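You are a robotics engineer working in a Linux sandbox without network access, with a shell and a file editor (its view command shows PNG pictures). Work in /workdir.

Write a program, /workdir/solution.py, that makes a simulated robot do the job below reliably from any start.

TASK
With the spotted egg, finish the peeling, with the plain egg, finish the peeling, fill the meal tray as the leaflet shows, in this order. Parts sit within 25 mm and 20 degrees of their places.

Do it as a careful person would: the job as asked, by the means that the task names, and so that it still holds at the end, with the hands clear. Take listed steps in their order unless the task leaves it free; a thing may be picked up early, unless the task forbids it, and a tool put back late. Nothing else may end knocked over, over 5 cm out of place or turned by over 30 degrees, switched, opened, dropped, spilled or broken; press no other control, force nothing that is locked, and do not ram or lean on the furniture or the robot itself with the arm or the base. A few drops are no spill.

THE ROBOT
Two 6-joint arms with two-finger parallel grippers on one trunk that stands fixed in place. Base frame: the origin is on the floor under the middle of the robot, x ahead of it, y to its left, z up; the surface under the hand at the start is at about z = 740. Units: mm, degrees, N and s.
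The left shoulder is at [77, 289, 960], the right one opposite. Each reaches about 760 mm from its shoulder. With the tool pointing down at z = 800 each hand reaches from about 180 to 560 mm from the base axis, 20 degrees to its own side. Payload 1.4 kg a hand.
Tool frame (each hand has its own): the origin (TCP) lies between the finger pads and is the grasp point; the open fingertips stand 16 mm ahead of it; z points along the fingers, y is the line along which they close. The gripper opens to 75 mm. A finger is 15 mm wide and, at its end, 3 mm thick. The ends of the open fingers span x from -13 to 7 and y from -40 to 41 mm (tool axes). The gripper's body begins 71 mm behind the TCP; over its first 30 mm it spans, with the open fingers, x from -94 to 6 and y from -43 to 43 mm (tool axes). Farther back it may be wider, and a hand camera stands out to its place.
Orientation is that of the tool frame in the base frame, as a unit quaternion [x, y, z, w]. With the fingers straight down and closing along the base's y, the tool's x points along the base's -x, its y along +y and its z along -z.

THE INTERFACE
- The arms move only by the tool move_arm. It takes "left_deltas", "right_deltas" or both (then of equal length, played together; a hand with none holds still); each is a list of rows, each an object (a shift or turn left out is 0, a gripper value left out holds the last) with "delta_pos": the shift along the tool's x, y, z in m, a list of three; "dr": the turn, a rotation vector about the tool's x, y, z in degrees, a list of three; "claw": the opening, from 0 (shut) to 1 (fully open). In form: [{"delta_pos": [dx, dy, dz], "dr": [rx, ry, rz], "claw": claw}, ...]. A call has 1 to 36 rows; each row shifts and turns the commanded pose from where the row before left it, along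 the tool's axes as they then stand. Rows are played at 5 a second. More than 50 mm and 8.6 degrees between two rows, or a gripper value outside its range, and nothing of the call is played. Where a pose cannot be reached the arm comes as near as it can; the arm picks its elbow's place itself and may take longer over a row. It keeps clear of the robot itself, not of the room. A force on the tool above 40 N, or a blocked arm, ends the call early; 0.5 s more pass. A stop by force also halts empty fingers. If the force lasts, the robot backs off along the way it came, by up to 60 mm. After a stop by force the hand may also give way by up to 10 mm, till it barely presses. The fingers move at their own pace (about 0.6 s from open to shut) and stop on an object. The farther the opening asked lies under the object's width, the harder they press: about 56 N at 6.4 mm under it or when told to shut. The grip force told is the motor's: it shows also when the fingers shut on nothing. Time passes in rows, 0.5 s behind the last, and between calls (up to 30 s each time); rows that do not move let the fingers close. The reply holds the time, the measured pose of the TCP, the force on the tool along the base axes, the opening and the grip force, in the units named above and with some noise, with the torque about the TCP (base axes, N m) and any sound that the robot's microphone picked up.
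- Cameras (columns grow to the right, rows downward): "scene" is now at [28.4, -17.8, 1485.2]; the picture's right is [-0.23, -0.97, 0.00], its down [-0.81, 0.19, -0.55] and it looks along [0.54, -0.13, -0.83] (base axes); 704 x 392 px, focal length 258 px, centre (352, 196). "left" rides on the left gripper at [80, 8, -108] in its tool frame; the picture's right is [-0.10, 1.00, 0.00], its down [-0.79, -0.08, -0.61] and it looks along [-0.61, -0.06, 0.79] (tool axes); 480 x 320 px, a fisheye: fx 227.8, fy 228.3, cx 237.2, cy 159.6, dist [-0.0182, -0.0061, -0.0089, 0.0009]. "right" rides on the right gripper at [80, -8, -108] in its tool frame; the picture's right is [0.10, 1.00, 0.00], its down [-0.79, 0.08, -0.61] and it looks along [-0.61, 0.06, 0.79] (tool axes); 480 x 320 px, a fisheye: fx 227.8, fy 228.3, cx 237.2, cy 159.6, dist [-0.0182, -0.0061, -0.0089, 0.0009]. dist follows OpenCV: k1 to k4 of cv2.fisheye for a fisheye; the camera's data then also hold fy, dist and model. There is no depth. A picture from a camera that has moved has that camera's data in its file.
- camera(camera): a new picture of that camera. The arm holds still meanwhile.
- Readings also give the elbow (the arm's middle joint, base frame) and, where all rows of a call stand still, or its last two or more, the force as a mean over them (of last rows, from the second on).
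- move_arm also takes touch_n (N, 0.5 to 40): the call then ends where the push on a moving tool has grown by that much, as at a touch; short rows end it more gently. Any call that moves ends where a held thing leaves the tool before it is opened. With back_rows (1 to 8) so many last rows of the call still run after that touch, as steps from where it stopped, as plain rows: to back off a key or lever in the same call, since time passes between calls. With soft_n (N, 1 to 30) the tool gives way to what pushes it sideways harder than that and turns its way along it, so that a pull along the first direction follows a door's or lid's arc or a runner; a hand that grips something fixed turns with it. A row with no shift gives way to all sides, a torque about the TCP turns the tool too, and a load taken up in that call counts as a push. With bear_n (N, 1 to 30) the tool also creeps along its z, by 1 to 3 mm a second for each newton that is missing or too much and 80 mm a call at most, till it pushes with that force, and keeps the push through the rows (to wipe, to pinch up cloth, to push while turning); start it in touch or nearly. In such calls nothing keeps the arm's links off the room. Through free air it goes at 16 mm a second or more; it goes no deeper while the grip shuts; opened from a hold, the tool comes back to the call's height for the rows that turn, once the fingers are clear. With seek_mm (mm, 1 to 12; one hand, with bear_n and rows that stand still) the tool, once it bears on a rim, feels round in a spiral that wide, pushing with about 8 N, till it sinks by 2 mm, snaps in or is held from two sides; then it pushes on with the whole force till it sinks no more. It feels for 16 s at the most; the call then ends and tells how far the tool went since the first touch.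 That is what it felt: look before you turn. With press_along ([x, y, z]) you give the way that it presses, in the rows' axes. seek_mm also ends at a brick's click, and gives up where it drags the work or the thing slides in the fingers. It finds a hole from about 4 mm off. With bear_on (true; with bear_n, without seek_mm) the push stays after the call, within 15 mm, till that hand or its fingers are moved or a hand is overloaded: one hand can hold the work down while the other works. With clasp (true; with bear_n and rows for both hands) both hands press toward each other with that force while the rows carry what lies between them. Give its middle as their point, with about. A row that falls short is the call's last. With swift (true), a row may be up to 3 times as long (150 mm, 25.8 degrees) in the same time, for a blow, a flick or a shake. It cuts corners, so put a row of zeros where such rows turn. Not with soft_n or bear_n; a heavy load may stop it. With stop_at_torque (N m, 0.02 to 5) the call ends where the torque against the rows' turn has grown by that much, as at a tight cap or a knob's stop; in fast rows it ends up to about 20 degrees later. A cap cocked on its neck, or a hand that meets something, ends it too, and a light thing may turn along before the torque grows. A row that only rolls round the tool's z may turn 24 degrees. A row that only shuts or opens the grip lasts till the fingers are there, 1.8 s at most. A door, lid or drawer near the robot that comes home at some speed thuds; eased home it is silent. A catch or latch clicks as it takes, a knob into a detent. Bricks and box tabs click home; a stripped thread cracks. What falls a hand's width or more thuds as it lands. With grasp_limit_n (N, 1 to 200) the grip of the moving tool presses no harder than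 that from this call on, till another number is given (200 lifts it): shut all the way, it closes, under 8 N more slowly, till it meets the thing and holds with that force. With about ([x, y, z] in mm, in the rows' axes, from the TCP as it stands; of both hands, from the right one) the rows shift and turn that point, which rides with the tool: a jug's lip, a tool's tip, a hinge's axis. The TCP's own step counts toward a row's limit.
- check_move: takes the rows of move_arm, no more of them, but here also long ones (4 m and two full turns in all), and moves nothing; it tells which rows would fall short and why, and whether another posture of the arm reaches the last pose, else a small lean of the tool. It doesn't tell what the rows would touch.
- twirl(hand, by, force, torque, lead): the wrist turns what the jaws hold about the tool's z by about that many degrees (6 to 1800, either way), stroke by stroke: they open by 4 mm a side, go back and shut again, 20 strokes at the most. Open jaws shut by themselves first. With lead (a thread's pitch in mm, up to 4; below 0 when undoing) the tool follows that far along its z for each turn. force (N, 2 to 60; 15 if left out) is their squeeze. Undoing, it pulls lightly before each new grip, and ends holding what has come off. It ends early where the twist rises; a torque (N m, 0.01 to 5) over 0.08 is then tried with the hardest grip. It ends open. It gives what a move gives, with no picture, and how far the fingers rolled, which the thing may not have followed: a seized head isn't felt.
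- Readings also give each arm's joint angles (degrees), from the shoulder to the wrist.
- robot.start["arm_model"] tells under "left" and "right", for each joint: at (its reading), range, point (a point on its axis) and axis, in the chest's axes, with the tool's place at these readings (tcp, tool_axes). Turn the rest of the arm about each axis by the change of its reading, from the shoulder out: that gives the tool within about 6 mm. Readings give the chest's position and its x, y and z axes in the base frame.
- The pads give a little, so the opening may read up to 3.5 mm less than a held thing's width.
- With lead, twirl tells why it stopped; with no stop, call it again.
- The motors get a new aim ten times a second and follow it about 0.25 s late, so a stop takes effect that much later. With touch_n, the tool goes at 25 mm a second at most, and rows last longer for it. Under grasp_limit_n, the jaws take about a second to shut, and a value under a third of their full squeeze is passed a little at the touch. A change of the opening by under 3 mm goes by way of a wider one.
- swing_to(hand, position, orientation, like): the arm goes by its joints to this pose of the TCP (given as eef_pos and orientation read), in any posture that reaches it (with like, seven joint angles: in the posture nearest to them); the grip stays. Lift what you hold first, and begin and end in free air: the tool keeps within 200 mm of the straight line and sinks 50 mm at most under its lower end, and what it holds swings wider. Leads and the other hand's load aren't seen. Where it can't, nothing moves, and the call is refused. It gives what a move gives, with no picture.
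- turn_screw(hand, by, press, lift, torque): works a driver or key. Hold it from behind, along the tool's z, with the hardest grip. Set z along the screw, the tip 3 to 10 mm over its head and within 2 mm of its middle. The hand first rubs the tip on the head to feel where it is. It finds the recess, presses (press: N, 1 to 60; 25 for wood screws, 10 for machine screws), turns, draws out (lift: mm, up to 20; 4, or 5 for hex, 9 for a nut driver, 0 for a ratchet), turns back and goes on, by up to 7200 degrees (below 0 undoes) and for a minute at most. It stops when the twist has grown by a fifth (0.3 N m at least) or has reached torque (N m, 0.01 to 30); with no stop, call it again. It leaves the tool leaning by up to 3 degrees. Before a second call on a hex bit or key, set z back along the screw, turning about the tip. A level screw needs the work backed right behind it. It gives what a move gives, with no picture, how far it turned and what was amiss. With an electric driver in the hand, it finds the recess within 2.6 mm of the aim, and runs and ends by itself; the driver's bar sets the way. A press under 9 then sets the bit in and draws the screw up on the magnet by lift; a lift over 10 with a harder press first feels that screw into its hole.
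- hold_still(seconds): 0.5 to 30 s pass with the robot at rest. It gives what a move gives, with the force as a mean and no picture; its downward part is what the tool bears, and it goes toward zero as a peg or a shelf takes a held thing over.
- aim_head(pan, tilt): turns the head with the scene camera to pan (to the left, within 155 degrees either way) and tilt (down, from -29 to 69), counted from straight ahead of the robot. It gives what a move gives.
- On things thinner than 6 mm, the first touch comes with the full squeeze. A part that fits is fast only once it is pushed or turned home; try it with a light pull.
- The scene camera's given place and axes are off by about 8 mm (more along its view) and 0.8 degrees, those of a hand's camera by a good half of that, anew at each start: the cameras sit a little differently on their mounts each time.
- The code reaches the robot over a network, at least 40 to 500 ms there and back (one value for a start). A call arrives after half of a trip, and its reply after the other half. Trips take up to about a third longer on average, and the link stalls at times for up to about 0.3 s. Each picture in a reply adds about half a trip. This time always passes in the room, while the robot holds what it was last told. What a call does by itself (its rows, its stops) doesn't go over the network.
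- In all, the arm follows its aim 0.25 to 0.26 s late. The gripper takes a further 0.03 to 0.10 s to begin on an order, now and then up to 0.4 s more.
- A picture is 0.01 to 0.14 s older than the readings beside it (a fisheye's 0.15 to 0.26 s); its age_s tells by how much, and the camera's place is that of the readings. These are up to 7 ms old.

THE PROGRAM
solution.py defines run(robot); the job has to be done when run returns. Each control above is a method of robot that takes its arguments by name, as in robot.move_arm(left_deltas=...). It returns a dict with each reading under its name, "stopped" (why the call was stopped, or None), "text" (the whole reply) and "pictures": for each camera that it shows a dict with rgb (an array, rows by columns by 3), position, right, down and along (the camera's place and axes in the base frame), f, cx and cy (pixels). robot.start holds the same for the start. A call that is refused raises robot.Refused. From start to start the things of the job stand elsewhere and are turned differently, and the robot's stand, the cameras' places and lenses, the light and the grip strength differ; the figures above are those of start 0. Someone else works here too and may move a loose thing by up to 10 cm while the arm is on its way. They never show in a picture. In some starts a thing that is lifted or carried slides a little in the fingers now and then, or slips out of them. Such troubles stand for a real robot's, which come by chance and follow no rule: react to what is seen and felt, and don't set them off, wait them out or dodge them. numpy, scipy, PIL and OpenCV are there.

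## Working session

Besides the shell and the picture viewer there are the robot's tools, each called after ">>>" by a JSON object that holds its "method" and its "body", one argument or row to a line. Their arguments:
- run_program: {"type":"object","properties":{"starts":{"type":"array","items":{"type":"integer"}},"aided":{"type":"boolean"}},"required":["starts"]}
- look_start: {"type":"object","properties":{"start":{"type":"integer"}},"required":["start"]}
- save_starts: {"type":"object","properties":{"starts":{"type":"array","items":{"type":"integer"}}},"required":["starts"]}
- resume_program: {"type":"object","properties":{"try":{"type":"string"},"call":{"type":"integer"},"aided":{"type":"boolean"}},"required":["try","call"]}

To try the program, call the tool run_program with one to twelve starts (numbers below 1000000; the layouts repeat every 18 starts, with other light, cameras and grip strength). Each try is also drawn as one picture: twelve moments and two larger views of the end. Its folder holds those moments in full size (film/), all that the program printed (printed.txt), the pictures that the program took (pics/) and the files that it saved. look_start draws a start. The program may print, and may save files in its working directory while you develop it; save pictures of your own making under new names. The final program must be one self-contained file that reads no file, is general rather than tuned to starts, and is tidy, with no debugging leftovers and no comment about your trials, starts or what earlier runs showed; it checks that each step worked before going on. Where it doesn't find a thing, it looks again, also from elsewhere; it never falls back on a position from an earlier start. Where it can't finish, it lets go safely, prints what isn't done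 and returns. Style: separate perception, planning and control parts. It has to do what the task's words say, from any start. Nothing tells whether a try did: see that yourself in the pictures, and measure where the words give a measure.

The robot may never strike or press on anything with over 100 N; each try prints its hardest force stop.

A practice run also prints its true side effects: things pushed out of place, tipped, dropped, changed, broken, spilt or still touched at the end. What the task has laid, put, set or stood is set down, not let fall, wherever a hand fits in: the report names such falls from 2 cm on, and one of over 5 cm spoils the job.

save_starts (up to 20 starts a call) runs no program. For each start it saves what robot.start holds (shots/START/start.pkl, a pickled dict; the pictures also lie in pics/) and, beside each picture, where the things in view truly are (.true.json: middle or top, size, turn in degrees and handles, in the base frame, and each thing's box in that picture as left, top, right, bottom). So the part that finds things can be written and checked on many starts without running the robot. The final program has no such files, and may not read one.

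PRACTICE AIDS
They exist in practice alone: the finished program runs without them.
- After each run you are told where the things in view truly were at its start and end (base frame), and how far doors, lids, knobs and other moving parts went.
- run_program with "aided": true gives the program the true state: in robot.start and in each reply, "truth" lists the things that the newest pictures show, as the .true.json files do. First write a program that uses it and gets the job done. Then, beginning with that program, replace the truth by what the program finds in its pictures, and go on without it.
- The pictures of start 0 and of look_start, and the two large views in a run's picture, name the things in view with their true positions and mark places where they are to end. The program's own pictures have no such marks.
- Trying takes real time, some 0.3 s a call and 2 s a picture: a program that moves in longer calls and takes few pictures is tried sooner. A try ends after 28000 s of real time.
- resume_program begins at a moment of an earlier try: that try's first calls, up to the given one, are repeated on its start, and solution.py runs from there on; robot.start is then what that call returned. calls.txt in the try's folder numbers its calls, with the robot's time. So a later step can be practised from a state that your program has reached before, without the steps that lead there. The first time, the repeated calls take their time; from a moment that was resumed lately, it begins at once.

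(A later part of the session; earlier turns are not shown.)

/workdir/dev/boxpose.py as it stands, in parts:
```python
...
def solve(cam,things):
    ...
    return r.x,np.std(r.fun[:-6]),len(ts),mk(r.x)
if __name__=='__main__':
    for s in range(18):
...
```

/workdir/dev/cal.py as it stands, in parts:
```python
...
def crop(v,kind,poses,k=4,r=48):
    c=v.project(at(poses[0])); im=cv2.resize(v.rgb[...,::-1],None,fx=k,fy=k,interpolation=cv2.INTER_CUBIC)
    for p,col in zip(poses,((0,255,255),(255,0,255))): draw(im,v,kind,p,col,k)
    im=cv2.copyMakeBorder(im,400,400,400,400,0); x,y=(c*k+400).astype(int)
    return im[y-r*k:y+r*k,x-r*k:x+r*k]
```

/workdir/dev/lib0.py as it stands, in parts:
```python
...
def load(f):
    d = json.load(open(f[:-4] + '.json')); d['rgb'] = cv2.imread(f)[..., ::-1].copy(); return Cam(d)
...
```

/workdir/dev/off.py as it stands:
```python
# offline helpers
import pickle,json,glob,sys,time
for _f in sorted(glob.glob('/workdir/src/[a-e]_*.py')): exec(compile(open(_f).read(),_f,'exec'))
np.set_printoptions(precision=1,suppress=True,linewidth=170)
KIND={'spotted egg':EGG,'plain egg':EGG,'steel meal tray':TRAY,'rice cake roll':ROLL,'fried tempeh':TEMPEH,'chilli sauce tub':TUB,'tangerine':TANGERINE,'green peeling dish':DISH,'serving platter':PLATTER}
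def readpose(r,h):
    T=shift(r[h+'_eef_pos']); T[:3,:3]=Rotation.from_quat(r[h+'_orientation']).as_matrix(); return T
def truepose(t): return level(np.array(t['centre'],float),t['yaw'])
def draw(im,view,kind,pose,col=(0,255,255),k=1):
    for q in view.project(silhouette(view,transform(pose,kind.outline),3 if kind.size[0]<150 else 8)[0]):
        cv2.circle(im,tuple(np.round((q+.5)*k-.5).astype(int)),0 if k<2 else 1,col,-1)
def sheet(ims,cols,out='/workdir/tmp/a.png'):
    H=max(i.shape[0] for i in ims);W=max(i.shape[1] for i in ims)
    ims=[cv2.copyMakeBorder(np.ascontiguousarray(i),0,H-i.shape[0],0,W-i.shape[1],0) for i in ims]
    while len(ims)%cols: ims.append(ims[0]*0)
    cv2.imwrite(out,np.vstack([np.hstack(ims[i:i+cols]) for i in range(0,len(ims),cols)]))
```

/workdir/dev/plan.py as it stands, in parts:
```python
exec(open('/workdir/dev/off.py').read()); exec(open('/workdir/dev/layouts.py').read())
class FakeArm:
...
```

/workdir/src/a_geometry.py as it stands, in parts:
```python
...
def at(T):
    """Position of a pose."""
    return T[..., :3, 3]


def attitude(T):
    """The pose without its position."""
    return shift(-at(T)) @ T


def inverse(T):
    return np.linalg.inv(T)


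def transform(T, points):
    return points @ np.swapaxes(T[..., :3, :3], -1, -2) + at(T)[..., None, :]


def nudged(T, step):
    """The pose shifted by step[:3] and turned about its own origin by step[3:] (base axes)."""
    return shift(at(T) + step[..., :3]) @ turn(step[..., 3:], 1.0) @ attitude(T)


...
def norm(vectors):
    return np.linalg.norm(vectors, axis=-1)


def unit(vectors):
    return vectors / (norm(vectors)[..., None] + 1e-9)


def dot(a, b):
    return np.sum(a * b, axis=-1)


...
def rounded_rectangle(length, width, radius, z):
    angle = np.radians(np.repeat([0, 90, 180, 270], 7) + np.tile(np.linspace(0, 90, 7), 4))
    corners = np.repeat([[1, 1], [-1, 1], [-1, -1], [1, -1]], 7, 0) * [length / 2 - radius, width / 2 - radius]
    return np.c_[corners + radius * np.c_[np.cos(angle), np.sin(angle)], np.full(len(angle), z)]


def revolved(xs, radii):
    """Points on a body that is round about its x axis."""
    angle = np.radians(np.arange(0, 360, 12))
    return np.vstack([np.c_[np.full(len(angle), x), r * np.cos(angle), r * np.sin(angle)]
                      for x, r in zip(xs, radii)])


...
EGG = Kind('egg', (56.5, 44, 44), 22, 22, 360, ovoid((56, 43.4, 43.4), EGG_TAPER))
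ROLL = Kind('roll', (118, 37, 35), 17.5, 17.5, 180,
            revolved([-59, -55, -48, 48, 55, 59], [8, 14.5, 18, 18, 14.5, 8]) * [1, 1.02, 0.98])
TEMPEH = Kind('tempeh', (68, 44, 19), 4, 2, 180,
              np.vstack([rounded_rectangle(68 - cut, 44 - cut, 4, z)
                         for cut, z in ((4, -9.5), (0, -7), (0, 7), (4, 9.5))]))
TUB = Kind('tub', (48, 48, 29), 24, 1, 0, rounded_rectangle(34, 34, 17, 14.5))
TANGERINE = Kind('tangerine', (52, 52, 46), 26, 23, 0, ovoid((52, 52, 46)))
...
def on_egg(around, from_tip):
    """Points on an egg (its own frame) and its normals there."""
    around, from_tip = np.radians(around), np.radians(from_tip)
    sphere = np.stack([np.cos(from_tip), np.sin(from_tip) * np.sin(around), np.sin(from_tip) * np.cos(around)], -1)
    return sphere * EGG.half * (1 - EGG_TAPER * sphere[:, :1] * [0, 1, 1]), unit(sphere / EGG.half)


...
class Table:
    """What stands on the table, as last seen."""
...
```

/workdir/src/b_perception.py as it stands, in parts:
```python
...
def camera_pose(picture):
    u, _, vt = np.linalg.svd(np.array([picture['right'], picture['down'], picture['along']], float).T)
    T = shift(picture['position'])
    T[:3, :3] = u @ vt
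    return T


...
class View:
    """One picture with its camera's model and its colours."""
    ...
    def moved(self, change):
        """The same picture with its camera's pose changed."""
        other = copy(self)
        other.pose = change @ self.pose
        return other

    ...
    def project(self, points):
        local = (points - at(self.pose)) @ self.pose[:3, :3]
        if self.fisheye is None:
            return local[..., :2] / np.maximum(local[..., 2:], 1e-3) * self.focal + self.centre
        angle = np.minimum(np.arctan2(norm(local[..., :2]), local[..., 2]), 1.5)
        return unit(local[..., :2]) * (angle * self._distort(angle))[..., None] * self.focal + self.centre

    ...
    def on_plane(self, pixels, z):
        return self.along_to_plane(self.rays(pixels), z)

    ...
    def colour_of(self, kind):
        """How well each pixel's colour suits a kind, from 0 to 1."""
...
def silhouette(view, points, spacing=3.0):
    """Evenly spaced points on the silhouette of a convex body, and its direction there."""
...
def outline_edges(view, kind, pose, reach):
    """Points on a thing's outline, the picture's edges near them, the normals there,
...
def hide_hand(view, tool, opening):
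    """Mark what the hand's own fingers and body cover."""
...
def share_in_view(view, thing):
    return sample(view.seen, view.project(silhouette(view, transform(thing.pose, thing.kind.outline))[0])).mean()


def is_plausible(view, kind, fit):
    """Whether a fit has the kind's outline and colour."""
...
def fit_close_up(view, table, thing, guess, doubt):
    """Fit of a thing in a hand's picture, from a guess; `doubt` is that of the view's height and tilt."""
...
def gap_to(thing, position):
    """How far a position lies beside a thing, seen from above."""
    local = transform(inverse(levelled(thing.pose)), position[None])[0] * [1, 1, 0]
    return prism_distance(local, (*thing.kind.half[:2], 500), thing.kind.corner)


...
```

```bash
cd /workdir && head -n 95 runs/016_start5/trace.txt | cut -c1-230; tail -n 1 runs/016_start5/trace.txt
```

```text
  3 t4 survey cpu3.4 dish(2,-1,0;1) tray(0,-5,0;-0) plat(4,-12,0;-0) firs(11,-13,-0;0) seco(10,-13,-0;1) tub(9,-16,0;0) spot(7,-0,0;45) plai(7,-3,0;17) temp(6,-12,0;2) tang(8,-15,0;0) leaflet [749.5 -42.7   1.2]
  5 t11 look#0 l[475, 283, 870](r415 c0 l22 t0) bias [-4.7  1.2  2.4] dish(-4,2,0;3) spot(-4,2,0;8) plai(1,2,0;2) cpu1.9
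  5 t11 spots 0.000
  5 t11 spots 0.093
  5 t11 plan cpu0.3 7.3 l[533, 323, 767](r473 c-10 l2 t0) -> l[533, 323, 767](r473 c-10 l2 t0) gap9
  7 t15 look#1 l[533, 321, 826](r473 c-10 l3 t-1) bias [-2.4 -0.2  1.7] dish(1,3,0;3) spot(-1,3,0;0) plai(4,3,0;5) cpu1.7
 12 t22 look#2 l[537, 324, 790](r477 c-18 l2 t0) bias [-2.7 -0.4  1.4] dish(1,2,0;3) spot(-1,2,0;5) plai(4,1,0;4) cpu1.4
 13 t24 down l[538, 323, 784](r478 c-18 l2 t0) miss [ 1.4  0.2  6.9 -0.2 -0.5 -0.2]
 16 t29 grip 4 l[535, 323, 774](r475 c-18 l1 t0) opening 43.3 force 6.7
 20 t34 pressed 9.8 l[535, 322, 765](r475 c-17 l2 t0) opening 46.8
 23 t38 let go 60.0
 24 t38 look#3 l[533, 322, 823](r473 c-17 l2 t0) bias [-3.3 -0.4  1.6] dish(1,1,0;3) spot(-2,1,0;5) plai(4,1,0;4) cpu1.8
 24 t38 RUB spotted egg [1 1 1 1] [1 1 0 0] up [-0.6 -3.4  9.4]
 24 t38 plan cpu0.2 11.5 l[538, 319, 767](r478 c75 l2 t0) -> l[538, 319, 767](r478 c75 l2 t0) gap8
 26 t45 look#4 l[537, 318, 820](r477 c74 l1 t1) bias [-1.7 -0.1  2.9] dish(4,5,0;4) spot(2,5,0;3) plai(7,5,0;3) cpu1.7
 30 t50 look#5 l[541, 322, 799](r481 c73 l1 t0) bias [-1.4 -0.2  3.4] dish(4,3,0;3) spot(2,4,0;2) plai(7,3,0;3) cpu1.5
 32 t54 down l[543, 321, 779](r483 c72 l1 t0) miss [ 0.5  0.3  2.3 -0.2  0.  -0.3]
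 35 t58 grip 4 l[541, 322, 775](r481 c72 l1 t0) opening 55.9 force 6.4
 39 t64 pressed 14.4 l[542, 321, 761](r482 c72 l1 t0) opening 55.9
 42 t68 let go 72.5
 43 t68 look#6 l[541, 319, 817](r481 c72 l1 t0) bias [-2.1 -0.1  3.4] dish(3,2,0;3) spot(-0,4,-1;2) plai(6,3,0;4) cpu2.8
 43 t68 RUB spotted egg [0 0 1 1] [0 0 0 1] up [-0.5 -6.4  7.7]
 43 t68 plan cpu0.0 None
 43 t68 RUB spotted egg [0 0 1 0] False up [-0.5 -6.4  7.7]
 45 t75 look#7 l[471, 288, 867](r411 c0 l25 t1) bias [-4.9  1.3  2.6] dish(-4,2,0;3) spot(-9,4,-1;-8) plai(1,3,0;-1) cpu2.8
 45 t75 loose 2 [[538, 300], [543, 359]]
 45 t75 plan cpu0.8 3.1 l[526, 327, 771](r467 c-26 l11 t0) -> l[507, 328, 770](r448 c3 l11 t-4) gap9
 47 t81 look#8 l[526, 326, 829](r466 c-26 l12 t0) bias [-3.3  0.4  1.6] dish(-0,5,0;3) plai(3,5,0;8) MISSING spotted egg cpu2.9
 47 t81 SETBACK the spotted egg is not where it was expected
 50 t88 let go 75.0
 53 t92 survey cpu3.1 dish(-0,5,0;3) tray(0,-5,0;-0) plat(4,-12,0;-0) firs(11,-13,-0;0) seco(10,-13,-0;1) tub(9,-16,0;0) spot(-6,7,-1;-8) plai(3,5,0;8) temp(6,-12,0;2) tang(8,-15,0;0) leaflet [749.5 -42.7   1.2]
 53 t92 plan cpu0.1 11.5 l[530, 330, 767](r470 c-26 l2 t0) -> l[530, 330, 767](r470 c-26 l2 t0) gap9
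 55 t99 look#9 l[530, 332, 824](r471 c-25 l2 t0) bias [-3.2 -0.4  1.3] dish(0,1,0;3) plai(3,2,0;8) MISSING spotted egg cpu2.7
 55 t99 SETBACK the spotted egg is not where it was expected
 58 t106 let go 75.0
 61 t111 survey cpu2.5 dish(0,1,0;3) tray(0,-5,0;-0) plat(4,-12,0;-0) firs(11,-13,-0;0) seco(10,-13,-0;1) tub(9,-16,0;0) spot(-5,3,-1;-8) plai(3,2,0;8) temp(6,-12,0;2) tang(8,-15,0;0) leaflet [749.5 -42.7   1.2]
 61 t111 plan cpu0.1 11.5 l[531, 326, 767](r471 c-26 l2 t0) -> l[531, 326, 767](r471 c-26 l2 t0) gap9
 63 t117 look#10 l[530, 328, 823](r470 c-26 l2 t0) bias [-2.9 -0.5  1.2] dish(0,1,0;3) spot(-7,2,-1;-12) plai(3,2,0;9) cpu2.9
 63 t117 SETBACK no way to grip the spotted egg
 66 t124 let go 75.0
 66 t124 plan cpu0.0 None
 66 t124 RUB spotted egg [0 0 1 0] False up [-0.1 -6.2  7.8]
 68 t126 look#11 l[469, 286, 869](r408 c0 l23 t1) bias [-5.   1.1  2.5] dish(-4,2,0;3) spot(-8,4,-1;-9) plai(1,3,0;-1) cpu1.5
 68 t126 loose 2 [[538, 300], [543, 359]]
 68 t126 plan cpu1.0 3.6 l[528, 323, 770](r468 c63 l17 t0) -> l[510, 327, 771](r451 c92 l-12 t0) gap8
 70 t133 look#12 l[528, 322, 829](r468 c62 l15 t0) bias [-2.2  0.3  3.3] dish(4,3,0;3) spot(-0,10,-1;124) plai(7,4,0;3) cpu2.5
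 72 t139 look#13 l[533, 331, 819](r473 c15 l23 t0) bias [-4.7  0.9  2.8] dish(2,2,0;3) spot(-4,4,-1;-10) plai(6,2,0;1) cpu2.8
 74 t146 look#14 l[531, 330, 827](r471 c-28 l12 t0) bias [-3.6  0.4  1.5] dish(0,2,0;3) spot(-7,2,-1;-14) plai(4,2,0;6) cpu2.7
 76 t154 look#15 l[530, 322, 826](r470 c58 l22 t1) bias [-2.7  0.5  3.6] dish(4,0,0;3) spot(-0,3,-1;-4) plai(6,1,0;3) cpu2.8
 79 t160 look#16 l[537, 321, 802](r477 c68 l23 t0) bias [-1.3  0.6  4. ] dish(4,1,0;2) spot(1,6,-1;130) plai(7,1,0;1) cpu1.3
 83 t166 down l[540, 324, 769](r480 c68 l23 t0) miss [ 2.4  0.2 -0.3 -0.1 -0.5 -0.2]
 88 t175 grip 8 l[537, 324, 770](r477 c68 l22 t0) opening 56.7 force 9.6
 91 t180 look#17 l[517, 329, 819](r457 c85 l-21 t-4) bias [-0.6 -0.4  2.9] dish(0,7,0;3) plai(4,7,0;5) held spot(-1,8,-2;156) [-0.6  0.5 -2.8  0.8  0.6  1.4] cpu0.9
 93 t185 look#18 l[512, 334, 814](r453 c109 l19 t9) bias [ 0.5 -1.   3.6] dish(3,3,0;2) held spot(-2,5,1;125) same cpu0.9
 96 t190 down l[510, 326, 769](r450 c110 l20 t8) miss [ 1.6  0.4  4.3  0.1 -0.2  0.2]
 99 t194 let go 71.6
100 t194 look#19 l[518, 329, 831](r458 c110 l20 t8) bias [-0.5 -1.   3.9] dish(3,4,0;3) spot(-5,4,-1;120) cpu1.6
100 t194 plan cpu0.0 None
100 t194 RUB spotted egg [0 0 1 0] False up [-0.3  3.6  9.3]
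102 t201 look#20 l[471, 288, 865](r411 c0 l25 t2) bias [-4.9  1.3  2.6] dish(-4,4,0;3) plai(1,5,0;-2) MISSING spotted egg cpu2.7
102 t201 loose 2 [[534, 288], [544, 364]]
102 t201 plan cpu2.2 5.5 l[493, 320, 773](r433 c57 l35 t0) -> l[510, 323, 774](r450 c85 l-27 t0) gap8
104 t210 look#21 l[492, 322, 829](r432 c57 l33 t1) bias [-3.5  1.   4.3] dish(2,1,0;2) plai(6,2,0;-1) MISSING spotted egg cpu2.8
104 t210 SETBACK the spotted egg is not where it was expected
107 t216 let go 75.0
110 t221 survey cpu2.5 dish(2,1,0;2) tray(0,-5,0;-0) plat(4,-12,0;-0) firs(11,-13,-0;0) seco(10,-13,-0;1) tub(9,-16,0;0) spot(-6,2,-1;119) plai(6,2,0;-1) temp(6,-12,0;2) tang(8,-15,0;0) leaflet [749.5 -42.7   1.2]
110 t221 plan cpu0.0 None
110 t221 RUB spotted egg [0 0 1 0] False up [-0.3  3.6  9.3]
112 t227 look#22 l[471, 286, 872](r411 c0 l26 t0) bias [-5.   1.5  2.5] dish(-4,3,0;3) spot(2,2,-1;6) plai(0,3,0;2) cpu2.8
112 t227 loose 3 [[532, 286], [544, 364], [494, 319]]
112 t227 plan cpu2.5 5.8 l[509, 325, 771](r449 c-57 l-12 t0) -> l[530, 334, 767](r470 c-72 l49 t0) gap8
114 t236 look#23 l[510, 327, 828](r450 c-56 l-12 t0) bias [-3.7  1.4  2.3] dish(-2,6,0;3) spot(-3,4,-1;1) plai(-1,8,0;6) cpu2.3
117 t241 look#24 l[505, 325, 804](r445 c-62 l-12 t0) bias [-2.6  0.9  2.3] dish(-2,5,0;3) spot(-2,2,-1;-3) plai(0,6,0;4) cpu2.2
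118 t245 down l[506, 326, 769](r446 c-62 l-13 t0) miss [ 0.1  1.3 -2.2 -0.   0.2 -0.3]
123 t254 grip 8 l[506, 325, 773](r446 c-61 l-13 t0) opening 57.3 force 6.6
126 t260 look#25 l[530, 339, 814](r471 c-75 l47 t2) bias [-1.2 -0.3 -0. ] dish(-2,9,0;2) plai(-6,-2,0;-104) held spot(-4,2,-0;18) [-2.9  0.   2.5  1.   0.3 -1.8] cpu0.9
129 t265 down l[532, 334, 768](r473 c-75 l50 t0) miss [ 1.7  0.1  2.4 -0.1 -0.3 -0.2]
132 t270 let go 71.7
133 t270 look#26 l[531, 332, 825](r471 c-75 l52 t-1) bias [-0.7 -0.4 -0.4] dish(-3,9,0;2) plai(-2,-3,0;-41) MISSING spotted egg cpu5.5
133 t270 SETBACK the spotted egg is not where it was expected
136 t279 let go 75.0
139 t286 survey cpu3.0 dish(-3,9,0;2) tray(0,-5,0;-0) plat(4,-12,0;-0) firs(11,-13,-0;0) seco(10,-13,-0;1) tub(9,-16,0;0) spot(-2,-2,0;22) plai(-2,-3,0;-41) temp(6,-12,0;2) tang(8,-15,0;0) leaflet [749.5 -42.7   1.2]
139 t286 plan cpu0.1 11.6 l[532, 323, 767](r472 c11 l2 t0) -> l[532, 323, 767](r472 c11 l2 t0) gap9
141 t293 look#27 l[533, 326, 821](r473 c11 l0 t0) bias [-2.  -0.5  1.6] dish(1,-0,0;3) spot(1,0,0;8) plai(5,-1,0;2) cpu1.4
143 t296 look#28 l[533, 332, 815](r474 c-2 l1 t-4) bias [-2.9 -0.3  1.5] dish(2,3,0;3) spot(1,3,0;10) plai(5,3,0;7) cpu2.6
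147 t301 look#29 l[534, 329, 803](r475 c0 l1 t0) bias [-2.2 -0.5  1.6] dish(2,0,0;3) spot(-2,-0,0;8) plai(5,-0,0;6) cpu2.6
150 t307 down l[534, 326, 779](r474 c0 l3 t0) miss [ 2.3 -0.2  2.1  0.1 -1.3  0.1]
154 t312 grip 4 l[531, 326, 774](r471 c0 l1 t0) opening 43.6 force 5.8
158 t316 pressed 9.9 l[530, 326, 765](r470 c0 l2 t0) opening 45.2
161 t321 let go 60.0
162 t321 look#30 l[529, 326, 823](r469 c0 l1 t0) bias [-2.9 -0.5  1.7] dish(1,1,0;3) plai(5,1,0;6) MISSING spotted egg cpu2.4
162 t321 SETBACK the spotted egg is not where it was expected
165 t327 let go 75.0
168 t332 survey cpu3.2 dish(1,1,0;3) tray(0,-5,0;-0) plat(4,-12,0;-0) firs(11,-13,-0;0) seco(10,-13,-0;1) tub(9,-16,0;0) spot(-6,-1,0;-2) plai(5,1,0;6) temp(6,-12,0;2) tang(8,-15,0;0) leaflet [749.5 -42.7   1.2]
168 t332 plan cpu0.0 None
635 t1288 end pics 141 cpu 394
```

View /workdir/runs/016_start5/film.png

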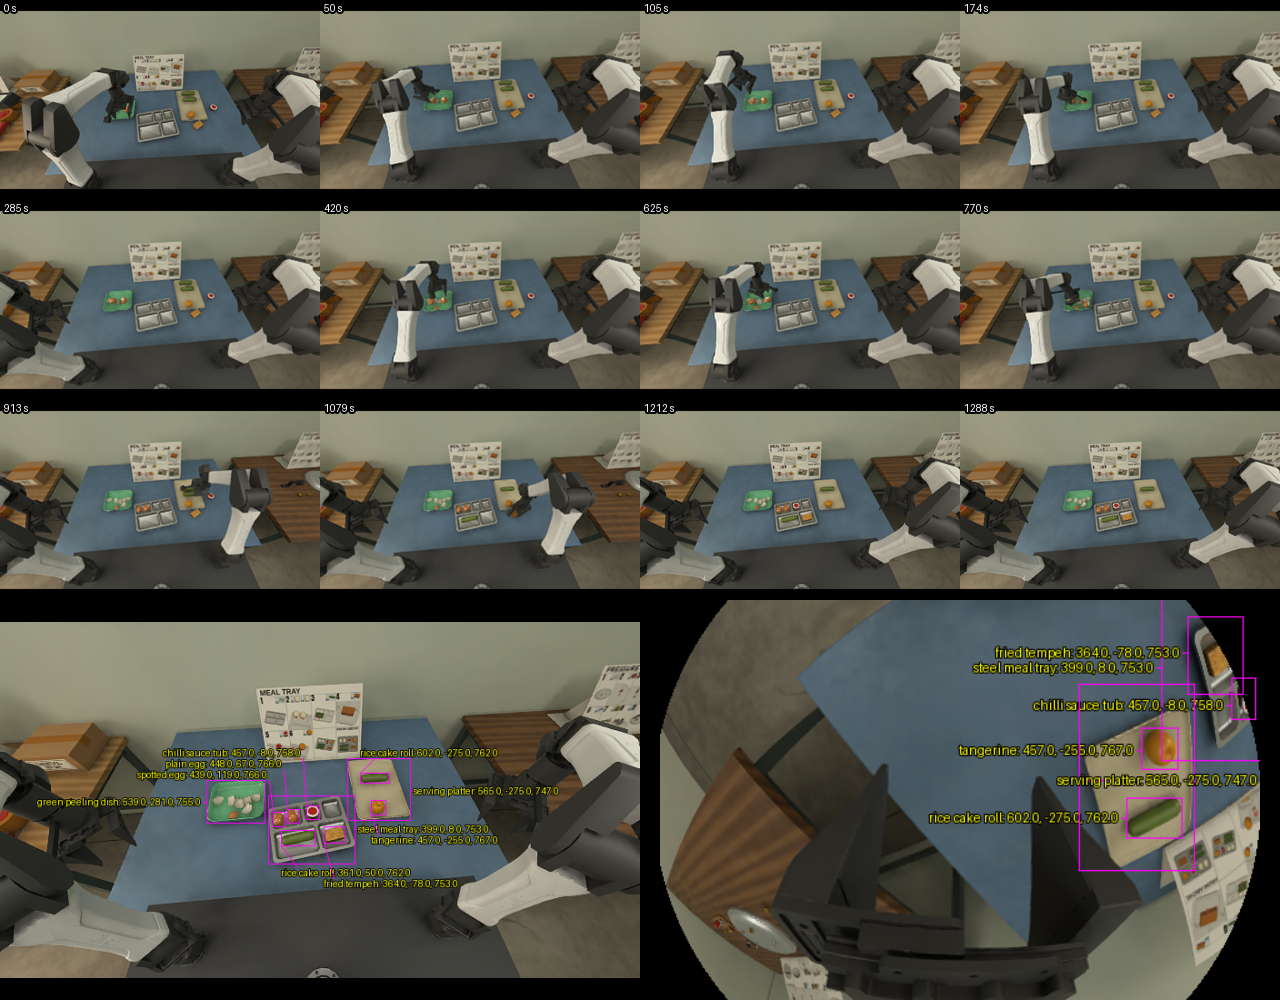

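```bash
cd /workdir && cat > dev/looks.py <<'EOF'
exec(open('/workdir/dev/off.py').read())
def load_looks(run): 
    import io
    return pickle.load(open(f'/workdir/runs/{run}/looks.pkl','rb'))
def view_of(L,after=True):
    bgr=cv2.imdecode(L['jpg'],1); pic=dict(L['picture'],rgb=bgr[...,::-1].copy())
    tool1=nudged(L['reading'],L['bias']); tool0=nudged(L['reading'],L['bias0'])
    tool=tool1 if after else tool0
    v=View(pic,camera_pose(pic),L['tint']); v.pose=tool@inverse(tool1)@L['cam']; hide_hand(v,tool,L['opening'])
    return v,tool,bgr
def table_from(L,key='before'):
    tb=Table(); tb.leaflet=L['leaflet']
    for t in [tb.dish,tb.tray,tb.platter]+tb.foods: t.pose=L[key].get(t.name)
    return tb
def named(tb,n): return next(t for t in [tb.dish,tb.tray,tb.platter]+tb.foods if t.name==n)
def overlay(L,crop=None,k=1,label='',tb=None,shown=None,v=None):
    v0,tool,bgr=view_of(L); v=v or v0; tb=tb or table_from(L,'after'); shown=L['shown'] if shown is None else shown
    im=cv2.resize(bgr,None,fx=k,fy=k,interpolation=cv2.INTER_CUBIC)
    for t in tb.things:
        if gap_to(t,at(tool))<200:
            col=(0,255,255) if t.name in shown else (255,255,0) if t.name==L['held'] else (0,0,255)
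            draw(im,v,t.kind,t.pose,col,k)
            if t.kind is EGG:
                P,N=on_egg(np.array([0,0,0,0.]),np.array([10,45,80,110.])); P=transform(t.pose,P); N=transform(attitude(t.pose),N)
                for q,n,p in zip(v.project(P),N,P):
                    if dot(n,at(v.pose)-p)>0: cv2.circle(im,tuple(np.round((q+.5)*k-.5).astype(int)),2,(255,0,0),-1)
    if crop is not None:
        c=v.project(at(named(tb,crop[0]).pose)); h=crop[1]
        im=cv2.copyMakeBorder(im,*[int(400*k)]*4,0); x,y=((c.clip(-100,600)+400)*k).astype(int); h=int(h*k); im=im[y-h:y+h,x-h:x+h].copy()
    cv2.putText(im,label,(3,14),0,.5,(255,255,255),1); return im
if __name__=='__main__' and len(sys.argv)>3 and sys.argv[0].endswith('looks.py'):
    Ls=load_looks(sys.argv[1]); cols=int(sys.argv[2]); k=float(sys.argv[3]); crop=None if sys.argv[4]=='-' else (sys.argv[4].split(':')[0],int(sys.argv[4].split(':')[1]))
    sheet([overlay(Ls[int(i)],crop,k,i) for i in sys.argv[5:]],cols)
EOF
python dev/looks.py 016_start5 5 1.6 "spotted egg:80" 0 1 2 3 4 6 7 8 9 10 12 13 15 16 17 18 19 20 21 22; grep -n -E "seco|tang" runs/016_start5/trace.txt | grep look | cut -c1-200 | sed -n '1,14p'; grep -n -E "MISSING (tang|seco)" runs/016_start*/trace.txt | cut -c1-200 | awk 'NR%8==1'
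```

```text
235:425 t884 look#80 r[649, -287, 828](r588 c-90 l0 t28) bias [ 4.3 -0.2 -0.5] plat(-0,-0,0;2) firs(0,3,-0;3) seco(0,-1,-0;2) cpu1.0
236:428 t890 look#81 r[656, -271, 801](r596 c-90 l7 t19) bias [ 3.4 -0.5 -0.6] plat(-0,-2,0;2) firs(1,1,-0;3) seco(1,-2,-0;2) cpu1.0
239:438 t904 look#82 r[523, -284, 818](r463 c-91 l6 t19) bias [ 4.  -0.2 -1. ] plat(-1,3,0;2) seco(-1,2,-0;1) temp(1,-3,0;1) held firs(-0,-1,-2;1) [-2.1  0.5  2.3  0.  -0.4  2.1] cpu0.5
242:445 t913 look#83 r[529, -284, 839](r469 c-89 l7 t22) bias [ 4.1 -0.2 -1.1] plat(-0,3,0;2) firs(1,1,-0;2) seco(1,3,-0;3) temp(1,-2,0;1) cpu0.7
244:447 t916 look#84 r[546, -286, 824](r486 c-89 l0 t0) bias [ 0.4 -0.9 -0.8] plat(-1,2,0;1) firs(-0,-0,-0;1) seco(-0,1,-0;2) temp(1,-2,0;1) cpu1.2
245:449 t919 look#85 r[546, -288, 804](r486 c-90 l-1 t0) bias [ 2.6 -0.9 -0.7] plat(-1,3,0;1) firs(-1,0,-0;2) seco(-1,1,-0;1) temp(0,-2,0;1) cpu0.9
257:473 t982 look#88 r[590, -276, 831](r530 c88 l-2 t-9) bias [ 2.8 -0.6 -3.1] plat(1,-2,0;2) seco(1,1,-0;1) cpu0.8
258:476 t986 look#89 r[598, -274, 799](r538 c88 l-1 t-10) bias [ 2.5 -0.7 -3. ] plat(1,-5,0;2) MISSING second roll cpu0.6
262:481 t994 look#90 r[593, -277, 831](r533 c88 l0 t-10) bias [ 3.1 -0.6 -3.1] plat(0,-5,0;1) seco(1,-2,-0;0) cpu0.8
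263:483 t997 look#91 r[595, -279, 798](r535 c88 l-1 t-9) bias [ 4.6 -1.  -3.4] plat(1,-6,0;1) MISSING second roll cpu0.6
267:488 t1003 look#92 r[593, -279, 829](r533 c88 l0 t-10) bias [ 3.2 -0.7 -3.2] plat(1,-5,0;2) seco(1,-1,-0;1) tang(2,-8,0;0) cpu0.7
268:490 t1006 look#93 r[596, -278, 797](r536 c88 l0 t-10) bias [ 4.9 -0.6 -3.6] plat(-1,-4,0;2) MISSING second roll cpu0.7
272:495 t1013 look#94 r[592, -277, 829](r532 c88 l-1 t-10) bias [ 3.3 -0.6 -3.2] plat(0,-3,0;2) seco(1,1,-0;1) cpu0.6
273:498 t1017 look#95 r[597, -276, 793](r537 c88 l-1 t-10) bias [ 2.6 -0.7 -3.3] plat(0,-3,0;2) MISSING second roll cpu0.7
runs/016_start0/trace.txt:180:323 t675 look#64 r[599, -416, 830](r551 c-78 l1 t10) bias [-2.6  2.5  2.2] plat(-2,-5,0;3) temp(-4,-7,0;2) MISSING second roll cpu0.9
runs/016_start0/trace.txt:239:426 t884 look#81 r[458, -384, 830](r406 c-17 l16 t2) bias [-3.2  1.9  2.1] plat(-2,1,0;3) seco(0,4,-0;3) MISSING tangerine cpu0.4
runs/016_start5/trace.txt:258:476 t986 look#89 r[598, -274, 799](r538 c88 l-1 t-10) bias [ 2.5 -0.7 -3. ] plat(1,-5,0;2) MISSING second roll cpu0.6
runs/016_start5/trace.txt:317:575 t1151 look#113 r[444, -256, 829](r386 c-35 l4 t0) bias [ 1.5 -0.7 -1.8] plat(-2,4,0;1) seco(1,4,-0;1) MISSING tangerine cpu0.4
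```

View /workdir/tmp/a.png

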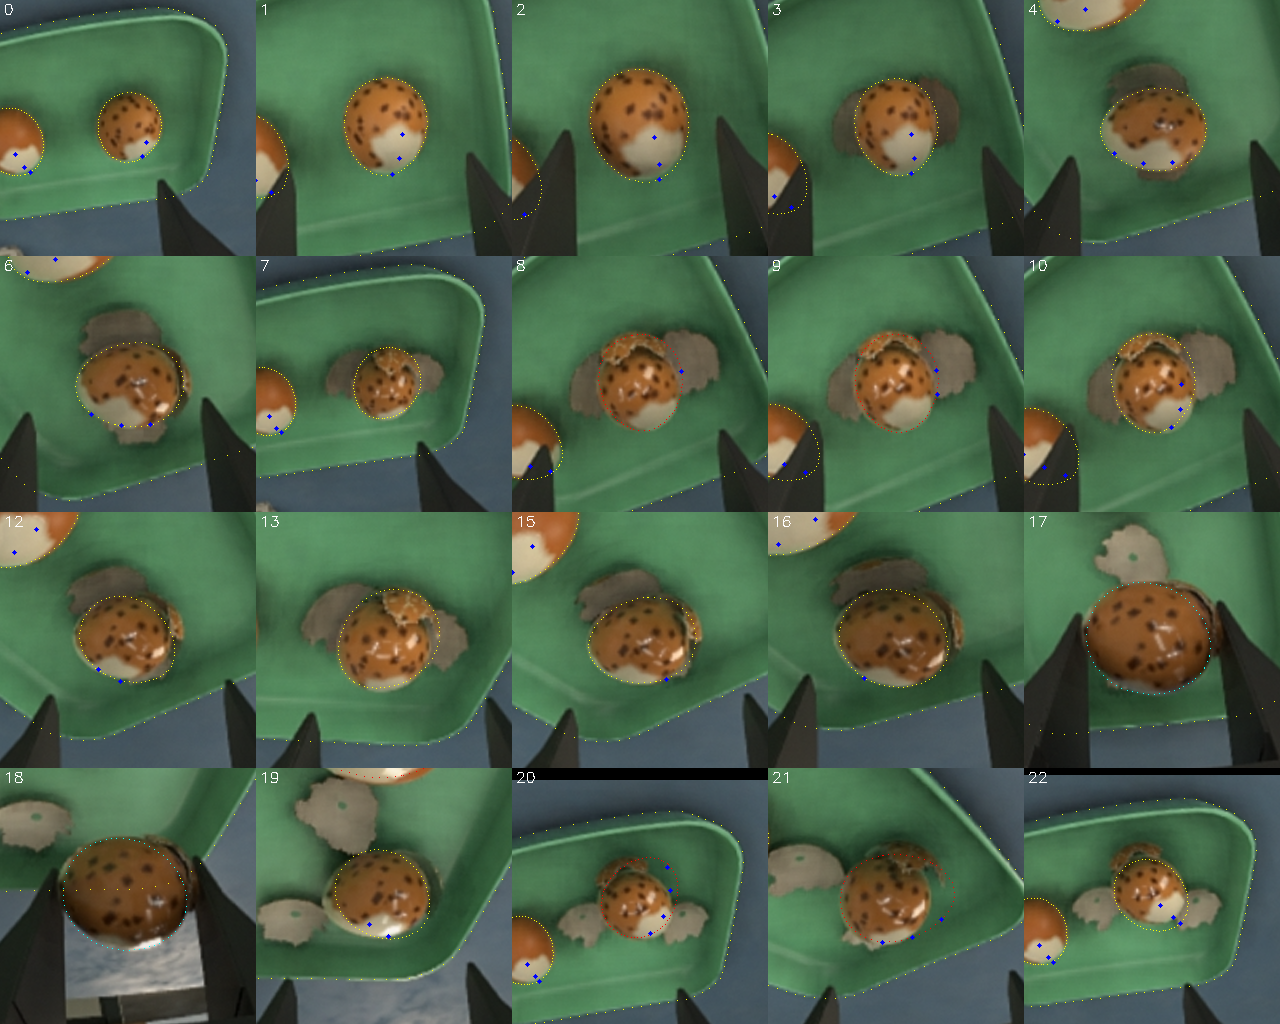

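```bash
cd /workdir && cat > tmp/t.py <<'EOF'
exec(open('/workdir/dev/looks.py').read())
ims=[]
for run,ids,n in (('016_start5',(89,113),('second roll','tangerine')),('016_start0',(64,81),('second roll','tangerine'))):
    Ls=load_looks(run)
    for i,m in zip(ids,n):
        L=Ls[i]; v,tool,_=view_of(L); tb=table_from(L,'after'); th=named(tb,m)
        f=fit_close_up(v,tb,th,th.pose,(.3,.3)); print(run,i,m,f.agreeing,f.visible,at(f.pose)-at(th.pose),is_plausible(v,th.kind,f))
        q=v.project(at(th.pose)).astype(int); print('  red/blue',np.median(v.red[q[1]-5:q[1]+5,q[0]-5:q[0]+5]),np.median(v.blue[q[1]-5:q[1]+5,q[0]-5:q[0]+5]),v.tint*10)
        ims+=[overlay(L,None,1,str(i)),cv2.cvtColor((v.colour_of(th.kind)*200*v.seen+40*v.seen).astype(np.uint8),cv2.COLOR_GRAY2BGR)]
sheet(ims,2)
EOF
python tmp/t.py
```

```text
016_start5 89 second roll 0.504 1.0 [ 0.2  0.4 -0.1] False
  red/blue -0.10634751319885255 -0.6546509647369385 [-1.8  0.6]
016_start5 113 tangerine 0.5476190476190477 1.0 [ 1.7 -1.6  0. ] False
  red/blue 0.37513046264648436 -0.8356691980361939 [-1.6  0.6]
016_start0 64 second roll 0.48412698412698413 1.0 [-1.8 -4.9 -0.1] False
  red/blue -0.1049506187438965 -0.4966583633422852 [-1.9  1.5]
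016_start0 81 tangerine 0.5952380952380952 1.0 [ 3.7 -7.5  0. ] False
  red/blue 0.3917181968688965 -1.0783554697036744 [-1.8  1.4]
```

View /workdir/tmp/a.png

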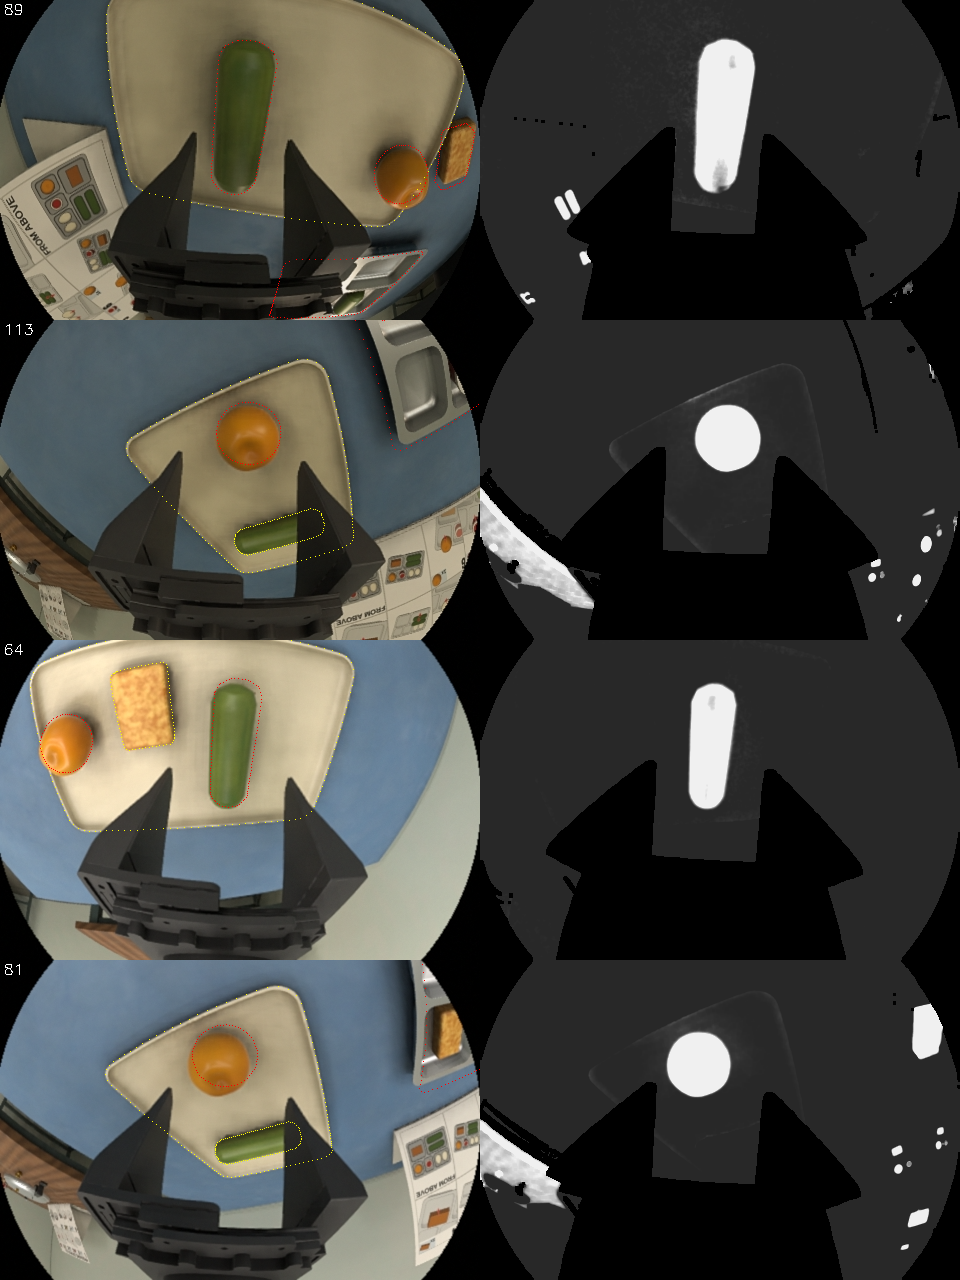

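```bash
cd /workdir && cat > tmp/t.py <<'EOF'
exec(open('/workdir/dev/looks.py').read())
from scipy.optimize import minimize
data={k:[] for k in (ROLL,TANGERINE,TEMPEH,TUB)}
for run in ('016_start5','016_start0'):
    for i,L in enumerate(load_looks(run)):
        if not {'platter','tray'}&set(L['shown']) or L['held']: continue
        v,tool,_=view_of(L); tb=table_from(L,'after')
        for th in tb.foods:
            if th.kind in data and gap_to(th,at(tool))<130 and share_in_view(v,th)>.97:
                f=fit_close_up(v,tb,th,th.pose,(.1,.1))
                P,E,N,found,vis=outline_edges(v,th.kind,f.pose,6)
                if found.mean()>.85: data[th.kind].append((v.moved(np.eye(4)),f.pose,E[found],run,i)); 
        for d in data.values():
            for x in d: x[0].__dict__={k:x[0].__dict__[k] for k in ('pose','focal','centre','fisheye')}
def sup(a,n,m=15):
    t=np.linspace(-np.pi/2,np.pi/2,m); return np.sign(np.sin(t))*abs(np.sin(t))**(2/n),abs(np.cos(t))**(2/n)
def tang(p):
    z,r=sup(1,p[2],19); return revolved(z*p[1]/2,r*p[0]/2)[:,::-1]+[0,0,p[3]]
def roll(p):
    L,w,h,e,f,dz=p; t=np.radians([10,30,50,70,90]); xs=L/2-e+e*np.cos(t); r=f+(1-f)*np.sin(t)
    return revolved(np.r_[xs,-xs],np.r_[r,r])*[1,w/2,h/2]+[0,0,dz]
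def temp(p):
    L,w,h,c,e=p; return np.vstack([rounded_rectangle(L-cut,w-cut,c,z) for cut,z in ((e,-9.5),(0,-7),(0,h-12),(e,h-9.5))])
def tub(p): return rounded_rectangle(p[0],p[0],p[0]/2,p[1])
def resid(v,pose,E,out):
    pix=v.project(transform(pose,out)).astype(np.float32); H=pix[cv2.convexHull(pix,returnPoints=False)[:,0]].astype(float)
    H=v.project(silhouette(v,transform(pose,out),1.5)[0]); T=np.roll(H,-1,0)-np.roll(H,1,0); N=unit(np.c_[T[:,1],-T[:,0]]); N*=np.sign(dot(N,H-H.mean(0)))[:,None]
    j=norm(E[:,None]-H[None]).argmin(1); return dot(E-H[j],N[j]),N[j],H[j]
for kind,mk,p0,sd in ((TANGERINE,tang,[52,46,2,0],[5,5,1,1]),(ROLL,roll,[118,37,35,11,.3,0],[5,3,3,5,.3,1]),(TEMPEH,temp,[68,44,19,4,4],[3,3,2,2,2]),(TUB,tub,[34,14.5],[3,1])):
    D=data[kind][::max(1,len(data[kind])//14)]
    def f(x,show=False):
        out=mk(x[:-1]); R=[]
        for v,pose,E,run,i in D:
            r,N,H=resid(v,pose,E,out); r=r-x[-1]
            G=v.on_plane(H,at(pose)[2]); c=at(pose)
            J=np.stack([dot(v.project(G+d)-H,N) for d in (X,Y,np.cross(Z,G-c)/50)],-1)
            r=r-J@np.linalg.solve(J.T@J+.1*np.eye(3),J.T@r); R.append(r)
            if show: print('%d:%.1f/%.1f'%(norm(c-at(v.pose)),r.mean(),r.std()),end=' ')
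        return np.r_[np.concatenate(R),(x[:-1]-p0)/sd,x[-1]/.3]
    s=least_squares(f,np.r_[p0,0.]+1e-2,loss='soft_l1',f_scale=.5,diff_step=None,x_scale=np.r_[sd,1],jac=lambda x:np.stack([(f(x+d)-f(x-d))/2/norm(d) for d in np.diag(np.r_[sd,1]*.1)],-1),max_nfev=10)
    print(kind.name,len(data[kind]),[round(float(a),2) for a in s.x],'rms %.2f -> %.2f'%(np.sqrt(np.mean(f(np.r_[p0,0.])**2)),np.sqrt(np.mean(s.fun**2)))); f(s.x,True); print()
EOF
python tmp/t.py; python - <<'EOF'
import json
d=json.load(open('/workdir/shots/5/pics/'+[f for f in __import__('os').listdir('/workdir/shots/5/pics') if 'scene.true' in f][0]))
print([(t['name'],t['size']) for t in (d if isinstance(d,list) else d['things'])])
EOF
```

```text
tangerine 46 [53.37, 54.19, 2.2, 0.03, -0.53] rms 1.98 -> 0.66
164:-0.2/0.6 231:0.1/0.7 211:-0.1/0.9 231:0.1/0.7 213:-0.0/0.9 232:0.1/0.8 209:-0.1/0.8 182:0.0/0.2 182:0.2/0.2 164:-0.1/0.3 213:-0.0/0.8 213:-0.1/0.8 212:-0.1/0.8 189:0.2/0.3 183:0.1/0.3 182:0.1/0.3 
roll 38 [116.7, 35.48, 38.83, 17.1, 0.25, 0.04, -0.29] rms 1.65 -> 0.47
183:-0.0/0.4 196:0.2/0.3 186:0.3/0.3 193:-0.1/0.2 162:-0.1/0.3 162:-0.2/0.6 162:-0.2/0.4 159:-0.3/0.6 164:-0.1/0.3 161:-0.1/0.4 160:-0.1/0.4 159:-0.2/0.4 189:0.9/0.6 198:0.1/0.4 177:0.4/0.5 199:-0.0/0.2 196:-0.0/0.2 196:-0.0/0.2 196:-0.1/0.2 
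tempeh 12 [69.64, 45.52, 17.82, 5.88, 4.25, -0.25] rms 0.41 -> 0.26
191:-0.0/0.2 186:0.0/0.2 188:0.0/0.2 189:-0.0/0.2 189:-0.0/0.1 185:0.0/0.2 189:0.0/0.2 186:-0.0/0.2 195:0.2/0.2 177:0.0/0.2 203:-0.2/0.2 337:-0.1/0.6 
tub 10 [33.86, 15.0, -0.32] rms 0.38 -> 0.20
187:-0.0/0.1 186:0.1/0.1 169:0.3/0.1 185:0.0/0.1 310:-0.0/0.1 191:-0.2/0.1 195:-0.1/0.1 171:-0.2/0.1 199:0.1/0.1 246:-0.1/0.1 
[('spotted egg', [57.0, 44.0, 45.0]), ('plain egg', [57.0, 44.0, 45.0]), ('steel meal tray', [280.0, 216.0, 26.0]), ('rice cake roll', [118.0, 37.0, 35.0]), ('rice cake roll', [118.0, 37.0, 35.0]), ('fried tempeh', [68.0, 44.0, 19.0]), ('chilli sauce tub', [48.0, 48.0, 29.0]), ('tangerine', [52.0, 52.0, 46.0]), ('green peeling dish', [210.0, 180.0, 30.0]), ('serving platter', [200.0, 300.0, 14.0])]
```

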